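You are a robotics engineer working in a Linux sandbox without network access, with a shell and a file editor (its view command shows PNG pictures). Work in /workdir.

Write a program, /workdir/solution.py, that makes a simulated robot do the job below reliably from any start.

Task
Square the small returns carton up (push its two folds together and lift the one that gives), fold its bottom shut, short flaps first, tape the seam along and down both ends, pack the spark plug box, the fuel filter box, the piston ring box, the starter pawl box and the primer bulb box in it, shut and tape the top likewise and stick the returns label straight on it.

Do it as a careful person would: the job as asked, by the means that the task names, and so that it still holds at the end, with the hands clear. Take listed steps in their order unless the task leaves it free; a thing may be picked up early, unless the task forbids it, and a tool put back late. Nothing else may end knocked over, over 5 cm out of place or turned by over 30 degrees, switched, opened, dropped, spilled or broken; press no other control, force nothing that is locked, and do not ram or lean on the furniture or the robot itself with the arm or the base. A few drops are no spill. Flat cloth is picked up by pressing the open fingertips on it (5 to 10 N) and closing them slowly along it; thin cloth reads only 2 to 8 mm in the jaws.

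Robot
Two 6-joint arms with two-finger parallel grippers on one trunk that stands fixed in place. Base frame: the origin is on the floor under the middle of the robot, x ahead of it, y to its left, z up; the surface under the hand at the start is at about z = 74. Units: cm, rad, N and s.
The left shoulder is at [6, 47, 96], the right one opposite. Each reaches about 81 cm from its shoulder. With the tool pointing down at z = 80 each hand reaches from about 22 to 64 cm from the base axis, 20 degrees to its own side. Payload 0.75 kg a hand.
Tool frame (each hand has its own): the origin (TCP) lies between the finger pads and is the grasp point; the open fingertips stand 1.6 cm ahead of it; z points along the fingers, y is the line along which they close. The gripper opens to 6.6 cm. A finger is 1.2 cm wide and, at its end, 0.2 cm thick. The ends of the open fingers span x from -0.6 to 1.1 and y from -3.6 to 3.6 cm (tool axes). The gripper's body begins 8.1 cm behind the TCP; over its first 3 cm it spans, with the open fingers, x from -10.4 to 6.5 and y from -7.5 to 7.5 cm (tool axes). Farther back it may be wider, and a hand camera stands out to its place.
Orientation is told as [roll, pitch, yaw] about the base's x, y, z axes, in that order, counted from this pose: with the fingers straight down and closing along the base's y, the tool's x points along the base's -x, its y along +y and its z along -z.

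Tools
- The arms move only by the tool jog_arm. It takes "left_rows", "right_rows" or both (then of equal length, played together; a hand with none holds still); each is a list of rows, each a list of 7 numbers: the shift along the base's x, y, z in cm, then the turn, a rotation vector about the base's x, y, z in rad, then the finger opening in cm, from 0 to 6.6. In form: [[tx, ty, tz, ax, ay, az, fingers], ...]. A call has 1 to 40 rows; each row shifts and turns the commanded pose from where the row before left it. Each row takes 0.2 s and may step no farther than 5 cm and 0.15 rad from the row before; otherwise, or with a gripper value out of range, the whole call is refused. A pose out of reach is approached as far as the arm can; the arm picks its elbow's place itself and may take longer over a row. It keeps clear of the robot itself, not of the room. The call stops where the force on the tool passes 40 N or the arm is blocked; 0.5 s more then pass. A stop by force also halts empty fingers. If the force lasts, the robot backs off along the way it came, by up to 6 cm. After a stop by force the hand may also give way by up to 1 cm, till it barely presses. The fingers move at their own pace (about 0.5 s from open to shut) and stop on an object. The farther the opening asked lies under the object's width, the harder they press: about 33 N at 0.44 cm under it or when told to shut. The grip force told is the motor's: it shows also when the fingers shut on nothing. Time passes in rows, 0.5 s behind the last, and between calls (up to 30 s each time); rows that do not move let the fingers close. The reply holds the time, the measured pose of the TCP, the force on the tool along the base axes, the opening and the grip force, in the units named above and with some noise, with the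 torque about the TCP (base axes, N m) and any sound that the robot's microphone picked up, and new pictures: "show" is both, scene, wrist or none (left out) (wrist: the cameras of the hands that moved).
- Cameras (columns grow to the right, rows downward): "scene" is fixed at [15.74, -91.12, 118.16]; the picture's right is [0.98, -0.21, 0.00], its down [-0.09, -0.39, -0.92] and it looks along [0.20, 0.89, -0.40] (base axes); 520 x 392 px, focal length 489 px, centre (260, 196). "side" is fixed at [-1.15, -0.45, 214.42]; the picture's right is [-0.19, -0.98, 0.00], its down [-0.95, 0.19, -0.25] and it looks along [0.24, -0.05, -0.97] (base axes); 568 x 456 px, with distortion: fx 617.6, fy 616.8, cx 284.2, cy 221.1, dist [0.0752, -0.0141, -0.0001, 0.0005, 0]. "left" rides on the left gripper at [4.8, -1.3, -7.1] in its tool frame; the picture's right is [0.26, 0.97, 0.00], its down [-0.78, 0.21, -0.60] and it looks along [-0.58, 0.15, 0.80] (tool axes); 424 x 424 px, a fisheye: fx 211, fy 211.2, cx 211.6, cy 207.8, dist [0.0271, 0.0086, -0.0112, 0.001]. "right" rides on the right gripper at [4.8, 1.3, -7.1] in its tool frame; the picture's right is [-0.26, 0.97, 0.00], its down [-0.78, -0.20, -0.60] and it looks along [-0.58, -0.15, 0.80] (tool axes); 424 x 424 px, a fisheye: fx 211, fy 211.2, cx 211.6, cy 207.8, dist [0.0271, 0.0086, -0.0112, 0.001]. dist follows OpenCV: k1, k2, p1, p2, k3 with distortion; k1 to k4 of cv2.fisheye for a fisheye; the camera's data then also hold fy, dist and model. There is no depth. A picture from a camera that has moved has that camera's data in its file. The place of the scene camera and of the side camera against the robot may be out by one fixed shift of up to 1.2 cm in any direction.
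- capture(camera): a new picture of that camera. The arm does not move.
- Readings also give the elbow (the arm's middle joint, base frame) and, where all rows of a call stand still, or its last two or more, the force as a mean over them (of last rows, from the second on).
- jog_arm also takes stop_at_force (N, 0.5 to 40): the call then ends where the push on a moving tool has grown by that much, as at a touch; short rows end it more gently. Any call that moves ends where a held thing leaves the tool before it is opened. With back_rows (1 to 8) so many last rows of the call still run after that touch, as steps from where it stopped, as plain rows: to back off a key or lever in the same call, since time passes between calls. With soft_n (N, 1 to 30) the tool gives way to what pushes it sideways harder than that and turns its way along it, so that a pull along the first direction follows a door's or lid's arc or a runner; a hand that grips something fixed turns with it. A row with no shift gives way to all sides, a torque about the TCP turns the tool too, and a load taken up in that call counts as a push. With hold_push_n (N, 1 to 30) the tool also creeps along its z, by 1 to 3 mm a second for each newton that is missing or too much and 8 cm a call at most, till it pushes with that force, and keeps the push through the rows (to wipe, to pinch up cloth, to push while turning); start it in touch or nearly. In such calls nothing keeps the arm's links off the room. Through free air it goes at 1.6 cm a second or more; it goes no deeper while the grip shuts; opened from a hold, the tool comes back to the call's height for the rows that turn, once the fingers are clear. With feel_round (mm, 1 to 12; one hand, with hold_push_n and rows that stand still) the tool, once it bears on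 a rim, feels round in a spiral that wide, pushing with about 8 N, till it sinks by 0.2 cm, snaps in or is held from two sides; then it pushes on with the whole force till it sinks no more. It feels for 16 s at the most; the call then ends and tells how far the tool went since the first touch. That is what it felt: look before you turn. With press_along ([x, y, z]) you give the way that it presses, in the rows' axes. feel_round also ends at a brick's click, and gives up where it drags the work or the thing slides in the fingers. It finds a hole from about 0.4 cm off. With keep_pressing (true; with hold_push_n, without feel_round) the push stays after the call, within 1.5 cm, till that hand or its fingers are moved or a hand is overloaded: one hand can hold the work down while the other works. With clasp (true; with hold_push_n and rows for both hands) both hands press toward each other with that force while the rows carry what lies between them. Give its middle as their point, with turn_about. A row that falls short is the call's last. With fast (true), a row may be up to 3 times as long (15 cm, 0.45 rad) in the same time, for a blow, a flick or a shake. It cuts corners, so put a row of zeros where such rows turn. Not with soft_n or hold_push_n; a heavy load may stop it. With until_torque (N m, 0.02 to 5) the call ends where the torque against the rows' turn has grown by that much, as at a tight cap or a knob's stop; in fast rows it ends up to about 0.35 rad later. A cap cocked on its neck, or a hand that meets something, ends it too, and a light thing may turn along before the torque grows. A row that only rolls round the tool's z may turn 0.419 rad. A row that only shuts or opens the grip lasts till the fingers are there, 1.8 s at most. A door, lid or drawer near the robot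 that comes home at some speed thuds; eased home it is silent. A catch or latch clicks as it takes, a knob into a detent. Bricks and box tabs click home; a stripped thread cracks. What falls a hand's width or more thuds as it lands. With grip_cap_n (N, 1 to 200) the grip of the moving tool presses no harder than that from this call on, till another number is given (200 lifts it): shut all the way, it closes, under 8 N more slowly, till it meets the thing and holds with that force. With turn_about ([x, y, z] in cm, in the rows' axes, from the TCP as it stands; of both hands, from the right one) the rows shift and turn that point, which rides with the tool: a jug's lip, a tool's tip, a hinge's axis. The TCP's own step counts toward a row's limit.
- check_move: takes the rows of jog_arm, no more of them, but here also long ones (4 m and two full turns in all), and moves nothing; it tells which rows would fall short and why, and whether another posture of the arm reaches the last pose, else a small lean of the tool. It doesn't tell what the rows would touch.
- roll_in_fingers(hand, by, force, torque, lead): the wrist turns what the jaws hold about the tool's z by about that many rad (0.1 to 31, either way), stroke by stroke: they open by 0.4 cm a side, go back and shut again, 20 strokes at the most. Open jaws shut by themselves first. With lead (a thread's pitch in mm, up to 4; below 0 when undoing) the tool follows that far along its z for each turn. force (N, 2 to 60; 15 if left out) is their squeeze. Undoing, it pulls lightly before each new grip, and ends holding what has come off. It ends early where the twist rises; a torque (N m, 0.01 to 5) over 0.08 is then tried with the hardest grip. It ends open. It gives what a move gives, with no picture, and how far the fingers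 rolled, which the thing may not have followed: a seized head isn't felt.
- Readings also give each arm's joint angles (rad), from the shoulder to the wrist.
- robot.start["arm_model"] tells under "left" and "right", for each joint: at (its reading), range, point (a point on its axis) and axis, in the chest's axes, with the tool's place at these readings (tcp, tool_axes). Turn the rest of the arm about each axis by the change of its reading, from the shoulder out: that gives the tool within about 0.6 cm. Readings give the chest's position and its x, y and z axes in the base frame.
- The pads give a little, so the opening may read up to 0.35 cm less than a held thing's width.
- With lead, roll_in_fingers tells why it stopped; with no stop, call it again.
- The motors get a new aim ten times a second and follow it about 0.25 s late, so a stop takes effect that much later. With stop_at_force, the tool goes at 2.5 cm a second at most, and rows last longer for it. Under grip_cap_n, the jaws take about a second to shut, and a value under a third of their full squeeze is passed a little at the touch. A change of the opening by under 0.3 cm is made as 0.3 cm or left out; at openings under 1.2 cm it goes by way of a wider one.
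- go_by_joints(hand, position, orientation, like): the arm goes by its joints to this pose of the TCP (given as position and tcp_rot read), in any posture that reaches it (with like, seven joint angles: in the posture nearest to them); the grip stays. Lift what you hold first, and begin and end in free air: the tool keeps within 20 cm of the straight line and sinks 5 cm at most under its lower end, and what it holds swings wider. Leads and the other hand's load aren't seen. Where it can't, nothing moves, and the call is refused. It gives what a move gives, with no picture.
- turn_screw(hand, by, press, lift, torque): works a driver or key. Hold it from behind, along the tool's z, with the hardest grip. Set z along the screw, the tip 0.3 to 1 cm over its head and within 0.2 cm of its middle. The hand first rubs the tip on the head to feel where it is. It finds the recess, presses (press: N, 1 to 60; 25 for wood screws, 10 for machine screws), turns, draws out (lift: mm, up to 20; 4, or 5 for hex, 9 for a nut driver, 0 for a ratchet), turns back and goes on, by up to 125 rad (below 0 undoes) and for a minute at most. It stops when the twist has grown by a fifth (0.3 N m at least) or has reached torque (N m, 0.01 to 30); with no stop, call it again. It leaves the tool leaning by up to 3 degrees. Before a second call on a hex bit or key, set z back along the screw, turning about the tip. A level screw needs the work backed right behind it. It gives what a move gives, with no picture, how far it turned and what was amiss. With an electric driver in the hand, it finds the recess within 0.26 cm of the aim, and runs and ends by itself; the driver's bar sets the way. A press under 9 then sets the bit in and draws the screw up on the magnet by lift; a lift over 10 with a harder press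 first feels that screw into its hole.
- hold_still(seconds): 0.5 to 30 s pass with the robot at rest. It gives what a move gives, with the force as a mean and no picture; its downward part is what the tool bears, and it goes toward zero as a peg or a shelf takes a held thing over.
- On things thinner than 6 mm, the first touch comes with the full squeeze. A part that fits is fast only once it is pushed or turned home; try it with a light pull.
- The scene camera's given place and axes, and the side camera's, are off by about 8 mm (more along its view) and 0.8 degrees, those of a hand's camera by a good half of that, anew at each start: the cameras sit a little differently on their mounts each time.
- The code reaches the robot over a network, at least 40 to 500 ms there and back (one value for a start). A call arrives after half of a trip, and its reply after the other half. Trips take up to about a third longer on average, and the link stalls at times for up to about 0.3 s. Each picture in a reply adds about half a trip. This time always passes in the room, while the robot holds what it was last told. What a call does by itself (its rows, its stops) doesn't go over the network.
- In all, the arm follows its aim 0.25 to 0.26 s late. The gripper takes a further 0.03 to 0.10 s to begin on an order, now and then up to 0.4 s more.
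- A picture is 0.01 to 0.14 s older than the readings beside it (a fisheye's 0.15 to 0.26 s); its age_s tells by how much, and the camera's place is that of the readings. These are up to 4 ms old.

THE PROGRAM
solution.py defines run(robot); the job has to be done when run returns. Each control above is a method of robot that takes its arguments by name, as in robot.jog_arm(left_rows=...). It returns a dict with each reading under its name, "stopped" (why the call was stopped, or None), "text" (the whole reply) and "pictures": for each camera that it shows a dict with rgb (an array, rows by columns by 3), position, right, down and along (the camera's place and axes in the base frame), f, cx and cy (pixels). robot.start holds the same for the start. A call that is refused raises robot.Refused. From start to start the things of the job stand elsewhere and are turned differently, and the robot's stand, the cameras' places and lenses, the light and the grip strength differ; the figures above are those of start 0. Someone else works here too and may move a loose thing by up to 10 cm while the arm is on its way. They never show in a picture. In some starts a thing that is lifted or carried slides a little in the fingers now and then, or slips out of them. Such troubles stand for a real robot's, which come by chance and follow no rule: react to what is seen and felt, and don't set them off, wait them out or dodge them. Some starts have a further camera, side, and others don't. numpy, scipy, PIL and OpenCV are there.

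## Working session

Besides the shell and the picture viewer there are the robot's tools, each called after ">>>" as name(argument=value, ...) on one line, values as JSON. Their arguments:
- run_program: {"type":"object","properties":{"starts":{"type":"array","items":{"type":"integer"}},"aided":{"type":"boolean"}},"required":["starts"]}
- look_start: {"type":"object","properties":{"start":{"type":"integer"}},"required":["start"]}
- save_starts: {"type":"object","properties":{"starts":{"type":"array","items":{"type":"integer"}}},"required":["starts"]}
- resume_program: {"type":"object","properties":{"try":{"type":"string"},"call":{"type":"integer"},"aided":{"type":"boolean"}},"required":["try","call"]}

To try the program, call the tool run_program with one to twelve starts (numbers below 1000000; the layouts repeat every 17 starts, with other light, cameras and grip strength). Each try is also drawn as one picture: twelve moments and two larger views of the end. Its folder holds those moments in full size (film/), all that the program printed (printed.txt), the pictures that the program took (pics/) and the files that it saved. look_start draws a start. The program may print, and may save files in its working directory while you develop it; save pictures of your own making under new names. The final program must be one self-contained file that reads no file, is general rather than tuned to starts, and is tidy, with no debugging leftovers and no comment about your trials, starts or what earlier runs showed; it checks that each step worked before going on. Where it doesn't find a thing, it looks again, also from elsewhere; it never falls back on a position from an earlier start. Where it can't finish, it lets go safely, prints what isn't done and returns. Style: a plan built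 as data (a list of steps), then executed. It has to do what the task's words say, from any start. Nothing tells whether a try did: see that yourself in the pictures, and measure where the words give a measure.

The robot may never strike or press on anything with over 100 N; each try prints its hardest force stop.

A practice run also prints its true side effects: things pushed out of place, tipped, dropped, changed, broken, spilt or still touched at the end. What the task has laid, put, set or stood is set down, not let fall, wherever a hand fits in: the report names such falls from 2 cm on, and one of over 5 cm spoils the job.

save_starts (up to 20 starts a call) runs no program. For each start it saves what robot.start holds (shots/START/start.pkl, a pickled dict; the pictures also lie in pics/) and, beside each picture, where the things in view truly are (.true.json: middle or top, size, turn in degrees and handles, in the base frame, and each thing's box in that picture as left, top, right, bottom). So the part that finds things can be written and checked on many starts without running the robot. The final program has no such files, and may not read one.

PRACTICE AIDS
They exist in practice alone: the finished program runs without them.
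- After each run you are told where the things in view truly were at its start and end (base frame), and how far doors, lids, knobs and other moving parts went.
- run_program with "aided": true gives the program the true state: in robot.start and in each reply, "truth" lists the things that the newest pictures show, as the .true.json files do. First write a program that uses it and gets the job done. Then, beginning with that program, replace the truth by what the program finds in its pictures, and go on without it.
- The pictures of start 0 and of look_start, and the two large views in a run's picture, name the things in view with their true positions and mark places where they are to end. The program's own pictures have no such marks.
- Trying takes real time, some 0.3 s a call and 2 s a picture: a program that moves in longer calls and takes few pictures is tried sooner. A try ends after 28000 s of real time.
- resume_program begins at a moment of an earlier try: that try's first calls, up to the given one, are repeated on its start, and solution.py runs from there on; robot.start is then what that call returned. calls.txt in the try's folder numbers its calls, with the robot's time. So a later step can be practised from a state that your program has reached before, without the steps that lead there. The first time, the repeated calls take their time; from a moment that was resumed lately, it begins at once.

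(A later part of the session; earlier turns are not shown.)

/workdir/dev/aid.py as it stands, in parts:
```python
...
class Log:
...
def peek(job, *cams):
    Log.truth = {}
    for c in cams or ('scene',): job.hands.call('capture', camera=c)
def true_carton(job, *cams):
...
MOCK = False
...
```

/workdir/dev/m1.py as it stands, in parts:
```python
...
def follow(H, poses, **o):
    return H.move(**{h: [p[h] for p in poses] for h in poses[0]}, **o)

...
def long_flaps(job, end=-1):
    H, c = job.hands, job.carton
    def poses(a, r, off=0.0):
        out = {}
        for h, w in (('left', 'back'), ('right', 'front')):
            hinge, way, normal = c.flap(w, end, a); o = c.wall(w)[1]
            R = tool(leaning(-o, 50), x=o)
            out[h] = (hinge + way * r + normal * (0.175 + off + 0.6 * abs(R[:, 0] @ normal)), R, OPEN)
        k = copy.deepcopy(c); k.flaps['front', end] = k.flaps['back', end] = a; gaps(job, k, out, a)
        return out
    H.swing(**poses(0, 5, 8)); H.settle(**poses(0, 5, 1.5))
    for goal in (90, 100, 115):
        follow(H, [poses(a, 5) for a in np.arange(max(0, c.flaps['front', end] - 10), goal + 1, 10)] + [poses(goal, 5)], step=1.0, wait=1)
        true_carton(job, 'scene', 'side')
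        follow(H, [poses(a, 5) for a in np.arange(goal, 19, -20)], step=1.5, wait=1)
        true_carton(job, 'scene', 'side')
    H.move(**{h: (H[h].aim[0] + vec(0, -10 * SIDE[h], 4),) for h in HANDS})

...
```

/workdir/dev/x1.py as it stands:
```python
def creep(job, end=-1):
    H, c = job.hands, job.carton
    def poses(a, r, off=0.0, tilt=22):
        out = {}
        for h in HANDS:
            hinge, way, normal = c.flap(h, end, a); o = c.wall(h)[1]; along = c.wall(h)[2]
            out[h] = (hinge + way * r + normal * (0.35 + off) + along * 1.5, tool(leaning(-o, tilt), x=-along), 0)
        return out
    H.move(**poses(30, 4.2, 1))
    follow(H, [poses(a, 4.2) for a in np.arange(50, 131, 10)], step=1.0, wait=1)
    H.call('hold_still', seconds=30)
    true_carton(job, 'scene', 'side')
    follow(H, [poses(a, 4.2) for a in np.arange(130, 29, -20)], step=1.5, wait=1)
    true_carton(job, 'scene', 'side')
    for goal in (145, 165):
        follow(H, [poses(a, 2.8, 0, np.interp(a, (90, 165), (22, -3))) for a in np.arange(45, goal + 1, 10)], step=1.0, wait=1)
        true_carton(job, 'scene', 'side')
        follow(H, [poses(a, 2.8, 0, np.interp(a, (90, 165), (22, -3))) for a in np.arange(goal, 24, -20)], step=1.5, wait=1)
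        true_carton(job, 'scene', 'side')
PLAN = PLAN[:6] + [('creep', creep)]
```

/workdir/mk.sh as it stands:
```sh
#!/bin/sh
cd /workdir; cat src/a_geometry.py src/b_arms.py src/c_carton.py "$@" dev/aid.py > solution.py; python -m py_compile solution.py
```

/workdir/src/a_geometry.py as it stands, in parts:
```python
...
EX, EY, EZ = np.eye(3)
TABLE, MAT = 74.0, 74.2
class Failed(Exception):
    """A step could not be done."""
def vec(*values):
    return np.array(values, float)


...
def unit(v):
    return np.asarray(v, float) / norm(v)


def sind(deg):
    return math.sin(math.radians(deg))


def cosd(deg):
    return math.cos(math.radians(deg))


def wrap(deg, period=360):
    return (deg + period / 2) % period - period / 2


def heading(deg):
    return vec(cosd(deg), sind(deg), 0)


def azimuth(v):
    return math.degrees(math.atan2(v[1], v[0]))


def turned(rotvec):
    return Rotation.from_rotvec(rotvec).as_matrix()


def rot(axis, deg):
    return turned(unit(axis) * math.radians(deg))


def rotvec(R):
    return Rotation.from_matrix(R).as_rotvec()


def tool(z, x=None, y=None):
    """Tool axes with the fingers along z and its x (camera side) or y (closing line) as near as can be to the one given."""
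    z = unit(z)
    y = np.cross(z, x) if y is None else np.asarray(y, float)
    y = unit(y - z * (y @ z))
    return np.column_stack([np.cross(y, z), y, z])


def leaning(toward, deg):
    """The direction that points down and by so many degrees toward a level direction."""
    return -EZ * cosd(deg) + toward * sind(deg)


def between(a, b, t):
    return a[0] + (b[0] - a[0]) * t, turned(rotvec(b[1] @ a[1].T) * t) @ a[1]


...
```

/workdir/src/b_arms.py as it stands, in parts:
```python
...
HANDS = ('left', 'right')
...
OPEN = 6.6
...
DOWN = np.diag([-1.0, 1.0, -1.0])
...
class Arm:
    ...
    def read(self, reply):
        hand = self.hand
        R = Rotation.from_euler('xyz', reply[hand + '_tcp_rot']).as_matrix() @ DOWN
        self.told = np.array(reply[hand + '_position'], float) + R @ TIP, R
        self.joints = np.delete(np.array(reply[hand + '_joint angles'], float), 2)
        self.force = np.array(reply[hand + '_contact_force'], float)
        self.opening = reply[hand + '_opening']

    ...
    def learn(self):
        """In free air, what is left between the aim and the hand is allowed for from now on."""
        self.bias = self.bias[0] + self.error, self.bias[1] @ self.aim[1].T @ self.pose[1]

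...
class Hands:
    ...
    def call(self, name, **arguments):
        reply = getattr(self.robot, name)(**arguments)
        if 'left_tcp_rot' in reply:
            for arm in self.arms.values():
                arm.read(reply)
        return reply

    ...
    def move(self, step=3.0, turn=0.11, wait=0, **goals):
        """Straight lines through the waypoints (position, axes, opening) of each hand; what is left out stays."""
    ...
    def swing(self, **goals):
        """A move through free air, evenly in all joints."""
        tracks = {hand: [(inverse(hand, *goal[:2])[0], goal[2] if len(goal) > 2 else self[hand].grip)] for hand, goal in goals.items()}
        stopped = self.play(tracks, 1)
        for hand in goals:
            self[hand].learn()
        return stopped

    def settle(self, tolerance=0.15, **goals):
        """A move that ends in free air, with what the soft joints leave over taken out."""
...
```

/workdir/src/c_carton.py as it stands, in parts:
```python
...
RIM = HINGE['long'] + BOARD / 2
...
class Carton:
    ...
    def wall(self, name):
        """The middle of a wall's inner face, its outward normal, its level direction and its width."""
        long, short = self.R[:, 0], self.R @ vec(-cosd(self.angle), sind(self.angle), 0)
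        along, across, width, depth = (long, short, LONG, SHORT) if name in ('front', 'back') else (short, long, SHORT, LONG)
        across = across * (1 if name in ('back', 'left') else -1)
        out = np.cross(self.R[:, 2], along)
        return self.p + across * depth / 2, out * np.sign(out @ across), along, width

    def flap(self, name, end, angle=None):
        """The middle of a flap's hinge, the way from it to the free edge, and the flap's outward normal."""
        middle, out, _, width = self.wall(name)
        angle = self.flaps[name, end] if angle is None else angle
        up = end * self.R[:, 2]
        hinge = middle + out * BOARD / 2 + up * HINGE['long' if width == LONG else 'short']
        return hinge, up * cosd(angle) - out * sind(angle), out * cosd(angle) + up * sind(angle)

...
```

>>> resume_program(try="016_start0", call=71, aided=true)

```text
start 0: the program ran to its end; ended at 141 s after 21 calls; force stops 0; side effects: none; picture: runs/017_start0/film.png
truly, at the start (base frame, cm): spark plug box middle [31.5, 33.1, 75.3], turned 164.0 degrees; small returns carton inside top [40.7, 3.6, 82.0], turned -96.0 degrees; fuel filter box middle [41.8, 29.2, 75.7], turned -172.0 degrees; piston ring box middle [31.1, -32.0, 75.0], turned -162.0 degrees; starter pawl box middle [32.7, -45.3, 75.2], turned -3.0 degrees; primer bulb box middle [44.4, -26.8, 75.6], turned -94.0 degrees; returns label middle [57.4, 33.2, 81.5], turned -53.0 degrees; small returns carton left bottom flap middle [37.0, 7.5, 75.0], turned to 0.0 degrees (shut 90.0, open 0.0); small returns carton back bottom flap middle [34.8, -10.9, 75.3], turned to 0.0 degrees (shut 90.0, open 0.0); small returns carton left wall middle [45.4, 6.7, 75.0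], turned to 2.0 degrees (shut 90.0, open 0.0); small returns carton right bottom flap middle [34.8, -14.4, 74.6], turned to -0.0 degrees (shut 90.0, open 0.0); small returns carton front bottom flap middle [36.2, 4.0, 74.4], turned to 0.0 degrees (shut 90.0, open 0.0); small returns carton back wall middle [43.6, -11.8, 75.3], turned to 178.0 degrees (shut 90.0, open 0.0); small returns carton right wall middle [43.3, -15.3, 74.6], turned to 2.0 degrees (shut 90.0, open 0.0); small returns carton left top flap middle [53.9, 5.8, 75.0], turned to 0.0 degrees (shut 90.0, open 0.0); label feeder middle [59.5, 34.8, 77.7], turned -53.0 degrees
truly, at the end (base frame, cm): small returns carton middle [34.4, 2.4, 86.8], turned -95.0 degrees; spark plug box middle [31.5, 33.1, 75.3], turned 164.0 degrees; small returns carton inside top [42.0, 1.7, 91.3], turned -95.0 degrees; fuel filter box middle [41.8, 29.2, 75.7], turned -172.0 degrees; piston ring box middle [31.1, -32.0, 75.0], turned -162.0 degrees; starter pawl box middle [32.7, -45.3, 75.2], turned -3.0 degrees; primer bulb box middle [44.4, -26.8, 75.6], turned -94.0 degrees; returns label middle [57.4, 33.2, 81.5], turned -53.0 degrees; small returns carton right bottom flap middle [41.5, -5.9, 92.1], turned to 80.9 degrees (shut 90.0, open 0.0); small returns carton left bottom flap middle [42.5, 8.9, 91.9], turned to 84.9 degrees (shut 90.0, open 0.0); small returns carton left wall middle [42.9, 12.6, 86.8], turned to 88.1 degrees (shut 90.0, open 0.0); small returns carton right wall middle [41.1, -9.6, 86.8], turned to 88.1 degrees (shut 90.0, open 0.0); small returns carton back bottom flap middle [49.7, 0.6, 95.7], turned to -0.0 degrees (shut 90.0, open 0.0); small returns carton front bottom flap middle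 [34.4, 2.4, 95.7], turned to 0.2 degrees (shut 90.0, open 0.0); small returns carton back wall middle [49.7, 0.6, 86.8], turned to 91.9 degrees (shut 90.0, open 0.0); small returns carton left top flap middle [42.9, 12.6, 78.4], turned to -0.0 degrees (shut 90.0, open 0.0)
truly, parts that move: small returns carton left bottom flap turns from 90 (shut) to 0 (open) degrees: 0 at the start, 0 to 151.1 on the way, 84.9 at the end; small returns carton back bottom flap turns from 90 (shut) to 0 (open) degrees: 0 at the start, 0 to 0 on the way, -0 at the end; small returns carton left wall turns from 90 (shut) to 0 (open) degrees: 2 at the start, 2 to 94.9 on the way, 88.1 at the end; small returns carton right bottom flap turns from 90 (shut) to 0 (open) degrees: -0 at the start, -0 to 145.3 on the way, 80.9 at the end; small returns carton front bottom flap turns from 90 (shut) to 0 (open) degrees: 0 at the start, 0 to 0.2 on the way, 0.2 at the end; small returns carton back wall turns from 90 (shut) to 0 (open) degrees: 178 at the start, 85.1 to 178 on the way, 91.9 at the end; small returns carton right wall turns from 90 (shut) to 0 (open) degrees: 2 at the start, 2 to 94.9 on the way, 88.1 at the end; small returns carton left top flap turns from 90 (shut) to 0 (open) degrees: 0 at the start, 0 to 0 on the way, -0 at the end
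resumed after short 00090.60_45_19_98_42_-16_99.pkl 00090.60_45_19_98_42_-16_99
#72 l[44.  11.6 95.9] e[-0.2  0.1  0. ] r0 F[-5  4 -2] o0.00 r[42.8 -9.  95.7] e[-0.2  0.  -0.1] r0 F[-4 -3 -2] o0.00  
#73 l[43.8  8.5 89.7] e[-0.1 -0.4  0.6] r1 F[ 0 -2  6] o0.00 r[43.3 -6.1 89.6] e[0.1 0.4 0.5] r1 F[4 5 4] o0.00  
   CARTON#76 [42.1  1.4 86.8] x az 86.5 el 0.1 z [   0    0 -100] angle 87.4 rb120 lb131 fit 0.06 
#77 l[44.  10.7 95. ] e[-0.1  0.1 -0.3] r1 F[ 3 -3 -1] o0.00 r[43.1 -8.  95.4] e[0.  0.1 0.1] r0 F[5 4 0] o0.00  
   CARTON#79 [42.1  1.5 86.8] x az 86.5 el 0.1 z [   0    0 -100] angle 87.4 rb72 lb79 fit 0.06 
#80 l[43.9 10.1 90.2] e[-0.2 -0.5  0.8] r1 F[-5  2  4] o0.00 r[43.1 -7.3 90. ] e[-0.1  0.6  0.6] r1 F[-3  0  2] o0.00  
   CARTON#82 [42.1  1.5 86.8] x az 86.2 el 0.1 z [   0    0 -100] angle 87.8 rb129 lb130 fit 0.07 
#83 l[44.1 11.6 94. ] e[-0.1 -0.1 -0.3] r1 F[ 6 -4  0] o0.00 r[42.9 -8.8 94.2] e[ 0.1  0.1 -0. ] r0 F[6 4 1] o0.00  
   CARTON#85 [42.1  1.5 86.8] x az 86.0 el 0.0 z [   0    0 -100] angle 87.8 rb74 lb79 fit 0.06 
#86 l[44.  10.6 89.7] e[-0.2 -0.9  0.8] r1 F[-4  1  3] o0.00 r[42.8 -7.9 89.5] e[-0.1  0.8  0.5] r1 F[-4  0  2] o0.00  
   CARTON#88 [42.   1.5 86.8] x az 85.4 el -0.1 z [   0    0 -100] angle 88.1 rb145 lb151 fit 0.06 
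#89 l[44.2 11.5 94. ] e[-0.1 -0.  -0.2] r1 F[ 5 -5  0] o0.00 r[42.7 -8.8 94.2] e[ 0.   0.1 -0. ] r1 F[6 4 0] o0.00  
   CARTON#91 [42.   1.5 86.8] x az 85.3 el -0.0 z [   0    0 -100] angle 88.1 rb80 lb84 fit 0.07 
== creep: call 92 t141
```

```bash
cd /workdir
python - <<'E'
s=open('dev/m1.py').read()
s=s.replace("for goal in (90, 100, 115):\n        follow(H, [poses(a, 5) for a in np.arange(max(0, c.flaps['front', end] - 10), goal + 1, 10)] + [poses(goal, 5)], step=1.0, wait=1)\n        true_carton(job, 'scene', 'side')",
"for goal in (30, 90, 100):\n        follow(H, [poses(a, 5) for a in np.arange(max(0, c.flaps['front', end] - 10), goal + 1, 10)] + [poses(goal, 5)], step=1.0, wait=1)\n        if true_carton(job, 'scene', 'side').flaps['front', end] < goal - 18 and not MOCK: raise Failed('jam')")
open('dev/m1.py','w').write(s)
E
sed -i "s/^PLAN = PLAN\[:6\].*/PLAN = PLAN[:6] + [('creep', creep)] + PLAN[6:]/" dev/x1.py; ./mk.sh dev/m1.py dev/x1.py; python mock.py creep | grep -E 'WARN|FAIL|=='
```

```text
== yaw
== long
```

>>> resume_program(try="017_start0", call=92, aided=true)

```text
start 0: the program ran to its end; ended at 170 s after 24 calls; force stops 1, the hardest at 42 N; side effects: rt carton back bottom is still touched; rt carton front bottom is still touched; picture: runs/018_start0/film.png
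truly, at the start (base frame, cm): spark plug box middle [31.5, 33.1, 75.3], turned 164.0 degrees; small returns carton inside top [40.7, 3.6, 82.0], turned -96.0 degrees; fuel filter box middle [41.8, 29.2, 75.7], turned -172.0 degrees; piston ring box middle [31.1, -32.0, 75.0], turned -162.0 degrees; starter pawl box middle [32.7, -45.3, 75.2], turned -3.0 degrees; primer bulb box middle [44.4, -26.8, 75.6], turned -94.0 degrees; returns label middle [57.4, 33.2, 81.5], turned -53.0 degrees; small returns carton left bottom flap middle [37.0, 7.5, 75.0], turned to 0.0 degrees (shut 90.0, open 0.0); small returns carton back bottom flap middle [34.8, -10.9, 75.3], turned to 0.0 degrees (shut 90.0, open 0.0); small returns carton left wall middle [45.4, 6.7, 75.0], turned to 2.0 degrees (shut 90.0, open 0.0); small returns carton right bottom flap middle [34.8, -14.4, 74.6], turned to -0.0 degrees (shut 90.0, open 0.0); small returns carton front bottom flap middle [36.2, 4.0, 74.4], turned to 0.0 degrees (shut 90.0, open 0.0); small returns carton back wall middle [43.6, -11.8, 75.3], turned to 178.0 degrees (shut 90.0, open 0.0); small returns carton right wall middle [43.3, -15.3, 74.6], turned to 2.0 degrees (shut 90.0, open 0.0); small returns carton left top flap middle [53.9, 5.8, 75.0], turned to 0.0 degrees (shut 90.0, open 0.0); label feeder middle [59.5, 34.8, 77.7], turned -53.0 degrees
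truly, at the end (base frame, cm): small returns carton middle [36.5, -8.7, 86.8], turned -33.0 degrees; spark plug box middle [31.5, 33.1, 75.3], turned 164.0 degrees; small returns carton inside top [40.7, -2.2, 91.2], turned -33.0 degrees; fuel filter box middle [41.8, 29.2, 75.7], turned -172.0 degrees; piston ring box middle [31.1, -32.0, 75.0], turned -162.0 degrees; starter pawl box middle [32.7, -45.3, 75.2], turned -3.0 degrees; primer bulb box middle [44.4, -26.8, 75.6], turned -94.0 degrees; returns label middle [57.4, 33.2, 81.5], turned -53.0 degrees; small returns carton front bottom flap middle [37.5, -7.3, 95.4], turned to 25.0 degrees (shut 90.0, open 0.0); small returns carton back bottom flap middle [44.6, 3.4, 95.5], turned to 13.6 degrees (shut 90.0, open 0.0); small returns carton back wall middle [45.0, 4.1, 86.7], turned to 90.8 degrees (shut 90.0, open 0.0); small returns carton left bottom flap middle [34.6, 1.7, 91.8], turned to 84.9 degrees (shut 90.0, open 0.0); small returns carton right bottom flap middle [47.1, -6.2, 92.0], turned to 81.8 degrees (shut 90.0, open 0.0); small returns carton left wall middle [31.4, 3.7, 86.8], turned to 89.2 degrees (shut 90.0, open 0.0); small returns carton right wall middle [50.2, -8.3, 86.8], turned to 89.2 degrees (shut 90.0, open 0.0); small returns carton back top flap middle [44.5, 3.4, 77.9], turned to 12.2 degrees (shut 90.0, open 0.0)
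truly, parts that move: small returns carton left bottom flap turns from 90 (shut) to 0 (open) degrees: 0 at the start, 0 to 151.1 on the way, 84.9 at the end; small returns carton back bottom flap turns from 90 (shut) to 0 (open) degrees: 0 at the start, 0 to 15.6 on the way, 13.6 at the end; small returns carton left wall turns from 90 (shut) to 0 (open) degrees: 2 at the start, 2 to 89.3 on the way, 89.2 at the end; small returns carton right bottom flap turns from 90 (shut) to 0 (open) degrees: -0 at the start, -0 to 145.3 on the way, 81.8 at the end; small returns carton front bottom flap turns from 90 (shut) to 0 (open) degrees: 0 at the start, 0 to 25 on the way, 25 at the end; small returns carton back wall turns from 90 (shut) to 0 (open) degrees: 178 at the start, 90.7 to 178 on the way, 90.8 at the end; small returns carton right wall turns from 90 (shut) to 0 (open) degrees: 2 at the start, 2 to 89.3 on the way, 89.2 at the end; small returns carton left top flap turns from 90 (shut) to 0 (open) degrees: 0 at the start, 0 to 0 on the way, -0 at the end
resumed after creep 00141.40_44_13_95_42_-10_96.pkl 00141.40_44_13_95_42_-10_96
#93 l[43.4 16.9 87.4] e[-0.   0.1  0. ] r0 F[-4  1  2] o6.60 r[ 40.6 -13.8  87.3] e[-0.   0.  -0.1] r0 F[-3  0  2] o6.60  
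#94 l[43.  12.6 87.3] e[ 0.1  0.3 -0. ] r0 F[-4  8  3] o6.60 r[41.3 -9.5 87.3] e[ 0.2 -0.2 -0. ] r0 F[-4 -8  5] o6.60  
   CARTON#96 [42.2  1.7 86.9] x az 85.7 el -0.1 z [   0    0 -100] angle 87.4 rb80 lb84 fit 0.07 
#97 l[28.6  1.7 87.1] e[-0.6  0.  -0.3] r1 F[-4  4  4] o6.60 r[ 49.3 -10.1  87.4] e[ 0.5 -0.5  0.1] r1 F[-3 -3  3] o6.60  
#98 l[28.   2.5 87.1] e[ 0.   0.  -0.3] r1 F[ 2 -2 -5] o6.60 r[ 49.9 -10.5  87.5] e[-0.1 -0.   0.1] r1 F[-6 -1  3] o6.60  
   CARTON#100 [38.8 -3.1 86.8] x az 149.2 el 0.0 z [   0    0 -100] angle 87.4 rb80 lb84 fit 0.07 
#101 l[27.8 14.4 97. ] e[-0.1 -0.  -0.3] r0 F[ 2 -1 -4] o6.60 r[ 46.1 -22.3  95.4] e[0.1 0.1 0. ] r1 F[ 5  1 -3] o6.60  
== yaw: call 102 t156
#103 l[47.3 10.7 96.9] e[-0.2  0.1  0. ] r0 F[-8  4 -1] o6.60 r[ 30.3 -16.9  96.7] e[ 0.1 -0.  -0.2] r1 F[ 3  2 -1] o6.60  
#104 l[44.   5.  96.6] e[-0.1 -0.  -0.3] r0 F[ 7 -5  0] o6.60 r[ 33.5 -11.3  96.9] e[-0.   0.   0.1] r0 F[-1 -3  0] o6.60  
#105 l[44.2  5.  97.2] e[ 0.1 -0.   0.3] r0 F[-1  1 -1] o6.60  
#106 l[44.1  5.1 97. ] e[0.  0.  0.2] r0 F[ 7 -4  0] o6.60  
#107 l[44.1  5.  96.6] e[-0.  -0.1 -0.3] r0 F[ 5 -3  0] o6.60  
#108 l[42.7  2.1 96.5] e[0.8 0.8 0.2] r1 F[ 6  6 10] o6.60 r[35.9 -7.9 96.6] e[ 0.2 -0.3  0.3] r0 F[ -6 -10   3] o6.60  
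   CARTON#110 [39.  -3.2 86.8] x az 148.6 el 0.0 z [   0    0 -100] angle 89.3 fb23 rb81 bb15 bt0 lb84 fit 0.09 
#111 l[42.8  2.1 96.5] e[0.8 0.8 0.2] r1 F[-5 10  3] o6.60 r[36.1 -7.9 96.6] e[-0.1 -0.1  0.3] r0 F[-6 -8  2] o6.60  
   CARTON#113 [39.1 -3.2 86.8] x az 148.6 el -0.0 z [   0    0 -100] angle 89.3 fb23 rb81 bb15 bt1 lb84 fit 0.08 
#114 l[45.   3.3 96.3] e[4.4 4.2 3.8] r5 F[4 2 3] o6.59 r[37.8 -6.7 96.5] e[ 0.1 -1.3  4. ] r2 F[ 0 -3  4] o6.59 stopped in row 9 (left hand): the force on the tool passed its limit at 42 N (the readings are from after the stop); the commanded pose is now the measured one stops so far: 1, the hardest at 42 N | stopped in row 9 (left hand): the force on the tool passed its limit at 42 N (the readings are from after the stop); the commanded pose is now the measured one
   CARTON#116 [40.8 -2.3 86.8] x az 147.4 el 0.1 z [  -1   -1 -100] angle 89.2 fb25 rb81 bb13 bt12 lb84 fit 0.10 
FAILED long jam
```

```bash
cd /workdir; cat > dev/x1.py <<'E'
def creep(job, end=-1):
    H, c = job.hands, job.carton
    def poses(a, r=3.6, off=0.0):
        out = {}
        for h in HANDS:
            hinge, way, normal = c.flap(h, end, a); o = c.wall(h)[1]; along = c.wall(h)[2]
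            out[h] = (hinge + way * r + normal * (0.35 + off) + along * 1.5, tool(leaning(-o, np.interp(a, (0, 60, 90, 150), (35, 22, 22, 2))) + along * 0.15, x=-along), 0)
        return out
    H.move(**poses(30, 4.2, 1))
    for goal, holds in ((145, 1), (145, 1), (145, 2), (155, 1)):
        follow(H, [poses(a) for a in np.arange(55, goal + 1, 10)], step=1.0, wait=1)
        for _ in range(holds): H.call('hold_still', seconds=30)
        true_carton(job, 'scene', 'side')
        follow(H, [poses(a) for a in np.arange(goal, 44, -20)], step=1.5, wait=1)
        true_carton(job, 'scene', 'side')
        if min(c.flaps[h, end] for h in HANDS) > 90: break
    H.move(**{h: (H[h].aim[0] + 7 * c.wall(h)[1] + 2 * EZ,) for h in HANDS})
PLAN = PLAN[:6] + [('creep', creep)] + PLAN[6:]
E
sed -i 's/for goal in (30, 90, 100):/for goal in (45, 90, 100):/' dev/m1.py;  ./mk.sh dev/m1.py dev/x1.py; python mock.py short | grep -E 'WARN|FAIL|=='
```

```text
== creep
== yaw
== long
```

>>> resume_program(try="016_start0", call=71, aided=true)

```text
start 0: the program ran to its end; ended at 308 s after 65 calls; force stops 0; side effects: none; picture: runs/019_start0/film.png
truly, at the start (base frame, cm): spark plug box middle [31.5, 33.1, 75.3], turned 164.0 degrees; small returns carton inside top [40.7, 3.6, 82.0], turned -96.0 degrees; fuel filter box middle [41.8, 29.2, 75.7], turned -172.0 degrees; piston ring box middle [31.1, -32.0, 75.0], turned -162.0 degrees; starter pawl box middle [32.7, -45.3, 75.2], turned -3.0 degrees; primer bulb box middle [44.4, -26.8, 75.6], turned -94.0 degrees; returns label middle [57.4, 33.2, 81.5], turned -53.0 degrees; small returns carton left bottom flap middle [37.0, 7.5, 75.0], turned to 0.0 degrees (shut 90.0, open 0.0);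 small returns carton back bottom flap middle [34.8, -10.9, 75.3], turned to 0.0 degrees (shut 90.0, open 0.0); small returns carton left wall middle [45.4, 6.7, 75.0], turned to 2.0 degrees (shut 90.0, open 0.0); small returns carton right bottom flap middle [34.8, -14.4, 74.6], turned to -0.0 degrees (shut 90.0, open 0.0); small returns carton front bottom flap middle [36.2, 4.0, 74.4], turned to 0.0 degrees (shut 90.0, open 0.0); small returns carton back wall middle [43.6, -11.8, 75.3], turned to 178.0 degrees (shut 90.0, open 0.0); small returns carton right wall middle [43.3, -15.3, 74.6], turned to 2.0 degrees (shut 90.0, open 0.0); small returns carton left top flap middle [53.9, 5.8, 75.0], turned to 0.0 degrees (shut 90.0, open 0.0); label feeder middle [59.5, 34.8, 77.7], turned -53.0 degrees
truly, at the end (base frame, cm): small returns carton middle [34.9, -9.8, 86.8], turned -30.0 degrees; spark plug box middle [31.5, 33.1, 75.3], turned 164.0 degrees; small returns carton inside top [38.8, -3.2, 91.3], turned -30.0 degrees; fuel filter box middle [41.8, 29.2, 75.7], turned -172.0 degrees; piston ring box middle [31.1, -32.0, 75.0], turned -162.0 degrees; starter pawl box middle [32.7, -45.3, 75.2], turned -3.0 degrees; primer bulb box middle [44.4, -26.8, 75.6], turned -94.0 degrees; returns label middle [57.4, 33.2, 81.5], turned -53.0 degrees; small returns carton front bottom flap middle [36.3, -7.4, 94.6], turned to 45.4 degrees (shut 90.0, open 0.0); small returns carton back bottom flap middle [41.9, 0.9, 94.7], turned to 43.8 degrees (shut 90.0, open 0.0); small returns carton back wall middle [43.3, 3.1, 86.8], turned to 92.5 degrees (shut 90.0, open 0.0); small returns carton left bottom flap middle [32.7, 0.3, 91.3], turned to 93.5 degrees (shut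 90.0, open 0.0); small returns carton right bottom flap middle [45.5, -6.9, 91.6], turned to 88.8 degrees (shut 90.0, open 0.0); small returns carton left wall middle [29.5, 2.4, 86.8], turned to 87.5 degrees (shut 90.0, open 0.0); small returns carton right wall middle [48.7, -9.0, 86.8], turned to 87.5 degrees (shut 90.0, open 0.0); small returns carton front top flap middle [35.0, -9.7, 78.0], turned to 2.0 degrees (shut 90.0, open 0.0)
truly, parts that move: small returns carton left bottom flap turns from 90 (shut) to 0 (open) degrees: 0 at the start, 0 to 153.7 on the way, 93.5 at the end; small returns carton back bottom flap turns from 90 (shut) to 0 (open) degrees: 0 at the start, -0.2 to 83.9 on the way, 43.8 at the end; small returns carton left wall turns from 90 (shut) to 0 (open) degrees: 2 at the start, 2 to 87.7 on the way, 87.5 at the end; small returns carton right bottom flap turns from 90 (shut) to 0 (open) degrees: -0 at the start, -0 to 146.2 on the way, 88.8 at the end; small returns carton front bottom flap turns from 90 (shut) to 0 (open) degrees: 0 at the start, 0 to 86.9 on the way, 45.4 at the end; small returns carton back wall turns from 90 (shut) to 0 (open) degrees: 178 at the start, 92.3 to 178 on the way, 92.5 at the end; small returns carton right wall turns from 90 (shut) to 0 (open) degrees: 2 at the start, 2 to 87.7 on the way, 87.5 at the end; small returns carton left top flap turns from 90 (shut) to 0 (open) degrees: 0 at the start, 0 to 0 on the way, -0 at the end
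 F[-4  6  2] o6.60 r[41.8 -9.5 87.3] e[ 0.3 -0.2 -0. ] r0 F[-5 -8  3] o6.60  
   CARTON#107 [42.4  1.7 86.9] x az 86.0 el 0.1 z [   0    0 -100] angle 87.4 rb88 lb93 fit 0.06 
#108 l[28.6  1.7 87.2] e[-0.6 -0.  -0.2] r1 F[-5  4  2] o6.60 r[ 49.4 -10.1  87.4] e[ 0.7 -0.4  0.1] r0 F[-2 -3  0] o6.60  
#109 l[27.9  2.5 87.2] e[-0.  -0.  -0.2] r1 F[ 2 -2 -5] o6.60 r[ 50.  -10.4  87.5] e[0.  0.1 0.1] r1 F[-6 -2  3] o6.60  
   CARTON#111 [38.7 -3.3 86.8] x az 149.5 el -0.0 z [   0    0 -100] angle 87.4 rb88 lb93 fit 0.05 
#112 l[27.8 14.4 97. ] e[-0.2 -0.1 -0.4] r0 F[ 3 -1 -4] o6.60 r[ 46.3 -22.4  95.3] e[ 0.3  0.  -0.1] r1 F[ 6 -1 -2] o6.60  
== yaw: call 113 t285
#114 l[47.  10.6 97. ] e[-0.3  0.1  0.1] r1 F[-7  3 -1] o6.60 r[ 30.3 -17.2  96.7] e[ 0.1 -0.1 -0.1] r1 F[4 2 0] o6.60  
#115 l[44.1  4.9 96.9] e[ 0.1 -0.  -0. ] r0 F[ 6 -4  1] o6.60 r[ 33.7 -11.5  96.9] e[0.2 0.  0. ] r0 F[-2 -3 -1] o6.60  
#116 r[ 33.5 -11.6  96.8] e[-0. -0. -0.] r0 F[ 3  4 -1] o6.60  
#117 l[41.9  0.6 96.1] e[0.7 0.4 0.5] r1 F[1 7 6] o6.60 r[36.1 -7.  96. ] e[-0.1 -0.2  0.4] r0 F[-5 -8  5] o6.60  
   CARTON#119 [39.  -3.2 86.8] x az 149.5 el 0.0 z [   0    0 -100] angle 87.4 fb34 rb88 bb34 lb93 fit 0.10 
#120 l[42.5  1.6 96.7] e[ 0.2 -0.1  0.1] r0 F[ 1  1 -2] o6.59 r[35.6 -8.1 96.5] e[-0.2 -0.1 -0. ] r0 F[ 3  2 -1] o6.60  
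   CARTON#122 [39.1 -3.2 86.8] x az 149.4 el 0.0 z [   0    0 -100] angle 87.4 fb19 rb88 bb19 lb93 fit 0.08 
#123 l[41.2 -1.  93.3] e[0.5 0.1 0.8] r1 F[2 3 8] o6.60 r[37.3 -5.2 93.3] e[-0.2  0.1  0.7] r1 F[ 0 -4  8] o6.60  
   CARTON#125 [39.2 -3.  86.8] x az 149.5 el 0.0 z [   0    0 -100] angle 87.4 fb80 ft-1 rb89 bb78 lb93 fit 0.08 
#126 l[42.4  1.4 96. ] e[ 0.1 -0.2 -0.3] r0 F[ 0  0 -4] o6.60 r[36.  -7.5 96.2] e[-0.2 -0.  -0.1] r0 F[3 3 0] o6.60  
   CARTON#128 [39.2 -3.  86.8] x az 149.6 el -0.0 z [   0    0 -100] angle 87.6 fb40 rb88 bb39 lb93 fit 0.10 
#129 l[41.  -1.  92.9] e[ 0.2 -0.1  1.2] r1 F[-2  4  7] o6.60 r[37.5 -4.8 92.9] e[-0.2  0.3  1.2] r1 F[-3 -2  5] o6.60  
   CARTON#131 [39.1 -3.2 86.8] x az 149.6 el 0.0 z [   0    0 -100] angle 87.4 fb86 ft1 rb89 bb83 lb93 fit 0.06 
#132 l[42.7  1.9 96.4] e[ 0.1 -0.2 -0.3] r0 F[ 0 -2 -2] o6.60 r[35.5 -8.6 96.6] e[-0.1 -0.1 -0.1] r0 F[ 3  4 -1] o6.60  
   CARTON#134 [39.1 -3.3 86.8] x az 149.4 el -0.1 z [   0    0 -100] angle 87.5 fb45 ft2 rb88 bb43 lb93 fit 0.11 
#135 l[ 42.8  11.9 100.3] e[ 0.1 -0.1 -0.4] r0 F[ 6 -2  0] o6.60 r[ 35.4 -18.5 100.8] e[-0.3 -0.   0.1] r0 F[3 2 0] o6.60  
== long: call 136 t308
```

```bash
cd /workdir; head -20 runs/019_start0/printed.txt | cut -c1-150
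```

```text
resumed after short 00090.60_45_19_98_42_-16_99.pkl 00090.60_45_19_98_42_-16_99
#72 l[44.  11.6 95.8] e[-0.2  0.1 -0.1] r0 F[1 0 2] o0.00 r[42.8 -9.  95.6] e[-0.1 -0.  -0.2] r1 F[-4 -3 -1] o0.00  
#73 l[43.9  9.5 89.5] e[-0.1 -0.6  0.7] r1 F[-4  2  4] o0.00 r[43.1 -7.1 89.5] e[0.  0.5 0.7] r1 F[-3 -2  4] o0.00  
   CARTON#76 [42.1  1.4 86.8] x az 86.3 el 0.0 z [   0    0 -100] angle 87.6 rb135 lb136 fit 0.07 
#77 l[44.  10.1 94. ] e[-0.  -0.1 -0.3] r1 F[ 4 -4  0] o0.00 r[43.1 -7.6 94.3] e[ 0. -0.  0.] r0 F[5 4 0] o0.00  
   CARTON#79 [42.2  1.5 86.9] x az 86.3 el -0.0 z [   0    0 -100] angle 87.5 rb81 lb83 fit 0.06 
#80 l[44.   9.6 89.4] e[-0.1 -0.5  0.6] r1 F[-2 -1  3] o0.00 r[43.2 -7.1 89.3] e[0.  0.4 0.5] r1 F[-4 -2  3] o0.00  
   CARTON#83 [42.2  1.5 86.8] x az 86.5 el 0.0 z [   0    0 -100] angle 87.4 rb136 lb139 fit 0.07 
#84 l[44.1 10.2 94. ] e[-0.1 -0.  -0.3] r1 F[ 5 -4 -1] o0.00 r[43.4 -7.4 94.3] e[0.2 0.1 0. ] r0 F[5 5 0] o0.00  
   CARTON#86 [42.3  1.6 86.8] x az 86.4 el -0.0 z [   0    0 -100] angle 87.4 rb82 lb83 fit 0.06 
#87 l[44.1  9.7 89.4] e[-0.1 -0.6  0.6] r1 F[-2  0  3] o0.00 r[43.4 -7.  89.3] e[0.1 0.4 0.5] r1 F[-4 -2  2] o0.00  
   CARTON#91 [42.3  1.5 86.8] x az 86.2 el 0.0 z [   0    0 -100] angle 87.6 rb137 lb141 fit 0.06 
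#92 l[44.1 10.1 94.1] e[-0.2 -0.1 -0.2] r1 F[ 5 -5  0] o0.00 r[43.3 -7.4 94.3] e[ 0.   0.1 -0. ] r0 F[5 4 0] o0.00  
   CARTON#94 [42.2  1.6 86.8] x az 86.1 el 0.0 z [   0    0 -100] angle 87.6 rb83 lb85 fit 0.07 
#95 l[44.1 10.2 88.9] e[-0.2 -0.5  0.5] r1 F[ 1 -4  5] o0.00 r[43.2 -7.5 88.9] e[0.1 0.4 0.5] r1 F[-3 -2  3] o0.00  
   CARTON#98 [42.2  1.5 86.8] x az 85.9 el -0.0 z [   0    0 -100] angle 87.7 rb146 lb153 fit 0.07 
#99 l[44.   9.7 93.6] e[-0.2 -0.1 -0.3] r1 F[ 4 -4  0] o0.00 r[43.3 -7.  93.8] e[ 0.1  0.1 -0. ] r0 F[4 4 0] o0.00  
   CARTON#101 [42.2  1.6 86.8] x az 86.0 el 0.0 z [   0    0 -100] angle 87.6 rb88 lb93 fit 0.06 
#102 l[44.9 16.7 95.8] e[-0.  -0.  -0.1] r0 F[ 6 -3  0] o0.00 r[ 42.3 -14.   95.8] e[-0.1  0.  -0.1] r0 F[ 2  3 -1] o0.00  
== creep: call 103 t269
```

```bash
cd /workdir
cat >> dev/aid.py <<'E'

def true_gun(job, prior, *cams):
    peek(job, *cams)
    if MOCK: return None
    for c in ('side', 'scene', 'left', 'right'):
        if 'red tape gun' not in Log.truth: job.hands.call('capture', camera=c)
    t = Log.truth['red tape gun']
    c = np.array(t['centre'], float); h = np.array(t['handles'][0], float)
    def res(x):
        G = turned(x) @ prior
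        return [*((c + G @ vec(-9.34, -1.70, 0) - h) / 0.05), (math.degrees(math.acos(np.clip(G[2, 2], -1, 1))) - t.get('tilt', 0)) / 0.3,
                wrap(azimuth(G[:, 0]) - t['yaw']) / 0.3 * math.hypot(G[0, 0], G[1, 0]), *(x / 0.5)]
    return c, turned(least_squares(res, vec(0.01, 0.01, 0.01)).x) @ prior
E
cat > dev/g1.py <<'E'
ROLLER, GRASP = vec(14.2, -5.1, 0), vec(-6.5, -1.7, -1.9)
def gun_axes(travel, lean):
    u, v = -EZ * cosd(lean) - travel * sind(lean), -travel * cosd(lean) + EZ * sind(lean)
    return np.column_stack([u, v, np.cross(u, v)])

def holding(job, at, G):
    p, R = job.held  # roller and gun axes in the tool frame
    T = G @ R.T
    return at - T @ p, T

def gun_now(job, *cams, update=True):
    q, S = job.hands['right'].pose
    t = true_gun(job, S @ job.held[1], *cams)
    if t is None: return
    c, G = t; held = S.T @ (c + G @ ROLLER - q), S.T @ G
    if update: job.held = held
    k = job.carton
    print('   roller', c + G @ ROLLER, 'in carton', k.R.T @ (c + G @ ROLLER - k.p), 'w az %.1f el %.1f' % (azimuth(G[:, 2]), math.degrees(math.asin(G[2, 2]))), 'in tool', held[0], np.degrees(rotvec(held[1] @ DOWN)))

def pick(job):
    H = job.hands
    c, G = true_gun(job, rot(EZ, 10), 'side') or (vec(53.4, -31.1, 76.9), rot(EZ, 10))
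    job.gun = c, G
    R = G @ DOWN; at = c + G @ GRASP
    H.swing(right=(at + 14 * EZ, R, 4.6)); H.settle(right=(at + 5 * EZ, R)); H.settle(right=(at, R), step=1.5)
    H.move(right=(at, R, 0), wait=4)
    job.held = R.T @ (c + G @ ROLLER - at), R.T @ G
    rim = c + G @ (ROLLER - 2.9 * EZ); G1 = gun_axes(heading(165), 40)
    def pose(t):
        Gt = between((rim, G), (rim, G1), t)[1]
        return holding(job, vec(rim[0], rim[1], TABLE + 1.15 * math.hypot(*Gt[:2, 2])) + 2.9 * Gt[:, 2], Gt)
    for part in ((0.1, 0.2, 0.3, 0.4, 0.5), (0.6, 0.7, 0.8, 0.9, 1.0)):
        H.move(right=[pose(t) for t in part], step=1.5, turn=0.06, wait=1)
        gun_now(job, 'scene', update=False)
    H.move(right=holding(job, vec(rim[0] - 6, rim[1], 82), gun_axes(heading(155), 10)), step=2, turn=0.06, wait=1)
    H['right'].learn()
    gun_now(job, 'scene', 'right')

def hold_flaps(job):
    H, c = job.hands, job.carton
    x = unit(c.R[:, 0] * vec(1, 1, 0)); R = tool(leaning(-x, 25), x=x)
    top = c.p + RIM * EZ + 7 * x + 0.6 * R[2, 0] * -EZ
    H.swing(left=(top + 9 * EZ, R, OPEN)); H.settle(left=(top + 6 * EZ,)); H.move(left=(top - 0.6 * EZ,), step=0.8, wait=1)
    true_carton(job, 'scene', 'side')

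PLAN += [('pick', pick), ('hold', hold_flaps)]
E
./mk.sh dev/m1.py dev/x1.py dev/g1.py; python mock.py long v | cut -c1-150
```

```text
resumed after long 00308.30_43_13_100_34_-20_102.pkl 00308.30_43_14_101_35_-19_102
#138 r[ 47.8 -33.8  88.7] e[ 0.5  0.1 -0.3] r1 F[0 0 0] o4.60  
#139 r[ 47.  -33.8  79.7] e[-0.3  0.1 -0.3] r0 F[0 0 0] o4.60  
#140 r[ 48.1 -33.8  81.8] e[0.8 0.1 1.8] r2 F[0 0 0] o4.60  
#141 r[ 46.5 -34.   78.2] e[-0.8 -0.1 -1.8] r2 F[0 0 0] o4.60  
#142 r[ 48.1 -33.8  81.8] e[0.8 0.1 1.8] r2 F[0 0 0] o4.60  
#143 r[ 47.4 -34.1  75. ] e[ 0.1 -0.2  0. ] r0 F[0 0 0] o4.60  
#144 r[ 47.2 -33.7  75. ] e[-0.1  0.2 -0. ] r0 F[0 0 0] o4.60  
#145 r[ 47.4 -34.1  75. ] e[ 0.1 -0.2  0. ] r0 F[0 0 0] o4.60  
#146 r[ 47.2 -33.7  75. ] e[-0.1  0.2 -0. ] r0 F[0 0 0] o4.60  
#147 r[ 47.2 -33.7  75. ] e[-0.1  0.2 -0. ] r0 F[0 0 0] o0.00  
#148 r[ 50.9 -27.7  85.3] e[0.2 0.2 0.5] r1 F[0 0 0] o0.00  
#150 r[ 57.5 -31.9  93.6] e[-0.2 -0.   0.4] r1 F[0 0 0] o0.00  
#152 r[ 62.5 -31.6 105.8] e[-0.3  0.2  2.8] r4 F[0 0 0] o0.00  
== pick
#155 l[ 33.3   0.1 101.6] e[ 0.2 -0.2  0.3] r5 F[0 0 0] o6.60  
#156 l[33.1  0.2 96.3] e[ 0.  -0.1 -2. ] r3 F[0 0 0] o6.60  
#157 l[ 33.2   0.3 100.3] e[0.1 0.1 1.9] r3 F[0 0 0] o6.60  
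#158 l[33.1 -0.2 96.9] e[ 0.  -0.4 -1.4] r2 F[0 0 0] o6.60  
#159 l[33.1  0.6 99.7] e[-0.   0.4  1.4] r2 F[0 0 0] o6.60  
#160 l[33.2  0.5 91.2] e[ 0.2  0.2 -0.5] r0 F[0 0 0] o6.60  
== hold
```

>>> resume_program(try="019_start0", call=136, aided=true)

```text
start 0: the program crashed; ended at 309 s after 5 calls; force stops 0; side effects: none; picture: runs/020_start0/film.png
truly, at the start (base frame, cm): spark plug box middle [31.5, 33.1, 75.3], turned 164.0 degrees; small returns carton inside top [40.7, 3.6, 82.0], turned -96.0 degrees; fuel filter box middle [41.8, 29.2, 75.7], turned -172.0 degrees; piston ring box middle [31.1, -32.0, 75.0], turned -162.0 degrees; starter pawl box middle [32.7, -45.3, 75.2], turned -3.0 degrees; primer bulb box middle [44.4, -26.8, 75.6], turned -94.0 degrees; returns label middle [57.4, 33.2, 81.5], turned -53.0 degrees; small returns carton left bottom flap middle [37.0, 7.5, 75.0], turned to 0.0 degrees (shut 90.0, open 0.0); small returns carton back bottom flap middle [34.8, -10.9, 75.3], turned to 0.0 degrees (shut 90.0, open 0.0); small returns carton left wall middle [45.4, 6.7, 75.0], turned to 2.0 degrees (shut 90.0, open 0.0); small returns carton right bottom flap middle [34.8, -14.4, 74.6], turned to -0.0 degrees (shut 90.0, open 0.0); small returns carton front bottom flap middle [36.2, 4.0, 74.4], turned to 0.0 degrees (shut 90.0, open 0.0); small returns carton back wall middle [43.6, -11.8, 75.3], turned to 178.0 degrees (shut 90.0, open 0.0); small returns carton right wall middle [43.3, -15.3, 74.6], turned to 2.0 degrees (shut 90.0, open 0.0); small returns carton left top flap middle [53.9, 5.8, 75.0], turned to 0.0 degrees (shut 90.0, open 0.0); label feeder middle [59.5, 34.8, 77.7], turned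 -53.0 degrees
truly, at the end (base frame, cm): small returns carton middle [34.9, -9.8, 86.8], turned -30.0 degrees; spark plug box middle [31.5, 33.1, 75.3], turned 164.0 degrees; small returns carton inside top [38.8, -3.2, 91.3], turned -30.0 degrees; fuel filter box middle [41.8, 29.2, 75.7], turned -172.0 degrees; piston ring box middle [31.1, -32.0, 75.0], turned -162.0 degrees; starter pawl box middle [32.7, -45.3, 75.2], turned -3.0 degrees; primer bulb box middle [44.4, -26.8, 75.6], turned -94.0 degrees; returns label middle [57.4, 33.2, 81.5], turned -53.0 degrees; small returns carton front bottom flap middle [36.3, -7.4, 94.6], turned to 45.4 degrees (shut 90.0, open 0.0); small returns carton back bottom flap middle [41.9, 0.9, 94.7], turned to 43.8 degrees (shut 90.0, open 0.0); small returns carton back wall middle [43.3, 3.1, 86.8], turned to 92.5 degrees (shut 90.0, open 0.0); small returns carton left bottom flap middle [32.7, 0.3, 91.3], turned to 93.5 degrees (shut 90.0, open 0.0); small returns carton right bottom flap middle [45.5, -6.9, 91.6], turned to 88.8 degrees (shut 90.0, open 0.0); small returns carton left wall middle [29.5, 2.4, 86.8], turned to 87.5 degrees (shut 90.0, open 0.0); small returns carton right wall middle [48.7, -9.0, 86.8], turned to 87.5 degrees (shut 90.0, open 0.0); small returns carton back top flap middle [43.3, 3.2, 78.0], turned to -0.6 degrees (shut 90.0, open 0.0)
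truly, parts that move: small returns carton left bottom flap turns from 90 (shut) to 0 (open) degrees: 0 at the start, 0 to 153.7 on the way, 93.5 at the end; small returns carton back bottom flap turns from 90 (shut) to 0 (open) degrees: 0 at the start, -0.2 to 83.9 on the way, 43.8 at the end; small returns carton left wall turns from 90 (shut) to 0 (open) degrees: 2 at the start, 2 to 87.7 on the way, 87.5 at the end; small returns carton right bottom flap turns from 90 (shut) to 0 (open) degrees: -0 at the start, -0 to 146.2 on the way, 88.8 at the end; small returns carton front bottom flap turns from 90 (shut) to 0 (open) degrees: 0 at the start, 0 to 86.9 on the way, 45.4 at the end; small returns carton back wall turns from 90 (shut) to 0 (open) degrees: 178 at the start, 92.3 to 178 on the way, 92.5 at the end; small returns carton right wall turns from 90 (shut) to 0 (open) degrees: 2 at the start, 2 to 87.7 on the way, 87.5 at the end; small returns carton left top flap turns from 90 (shut) to 0 (open) degrees: 0 at the start, 0 to 0 on the way, -0 at the end
resumed after long 00308.30_43_13_100_34_-20_102.pkl 00308.30_43_13_100_34_-20_102
Traceback (most recent call last):
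  File "solution.py", line 669, in run
    try: step(job, *args)
         ~~~~^^^^^^^^^^^^
  File "solution.py", line 576, in pick
    c, G = true_gun(job, rot(EZ, 10), 'side') or (vec(53.4, -31.1, 76.9), rot(EZ, 10))
           ~~~~~~~~^^^^^^^^^^^^^^^^^^^^^^^^^^
  File "solution.py", line 697, in true_gun
    t = Log.truth['red tape gun']
        ~~~~~~~~~^^^^^^^^^^^^^^^^
KeyError: 'red tape gun'
```

```bash
cd /workdir; head -12 runs/020_start0/printed.txt | cut -c1-190; python mont.py 20 0.85 3 '*_scene' '*_right@-1'
```

```text
resumed after long 00308.30_43_13_100_34_-20_102.pkl 00308.30_43_13_100_34_-20_102
Traceback (most recent call last):
  File "solution.py", line 669, in run
    try: step(job, *args)
         ~~~~^^^^^^^^^^^^
  File "solution.py", line 576, in pick
    c, G = true_gun(job, rot(EZ, 10), 'side') or (vec(53.4, -31.1, 76.9), rot(EZ, 10))
           ~~~~~~~~^^^^^^^^^^^^^^^^^^^^^^^^^^
(360, 884, 3)
```

View /workdir/view/a.png

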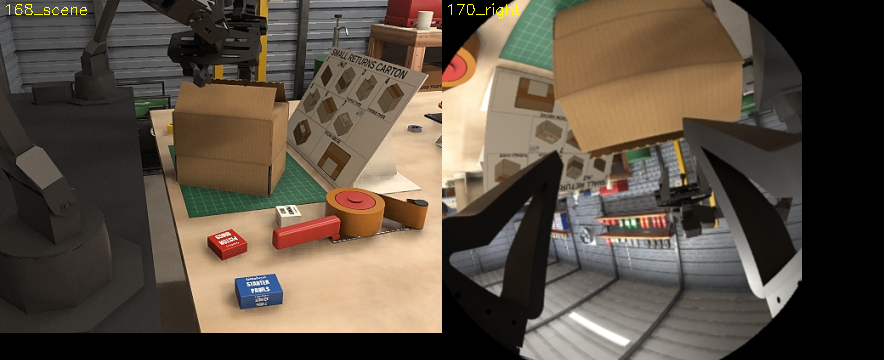

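```bash
cd /workdir; python - <<'E'
s=open('dev/aid.py').read()
s=s.replace("    t = Log.truth['red tape gun']\n","    t = Log.truth.get('red tape gun')\n    if not t: print('   no gun in truth'); return None\n")
open('dev/aid.py','w').write(s)
s=open('dev/g1.py').read()
s=s.replace("c, G = true_gun(job, rot(EZ, 10), 'side') or (vec(53.4, -31.1, 76.9), rot(EZ, 10))","c, G = vec(53.4, -31.1, 76.9), rot(EZ, 10)")
open('dev/g1.py','w').write(s)
E
./mk.sh dev/m1.py dev/x1.py dev/g1.py
```

```text
(no output)
```

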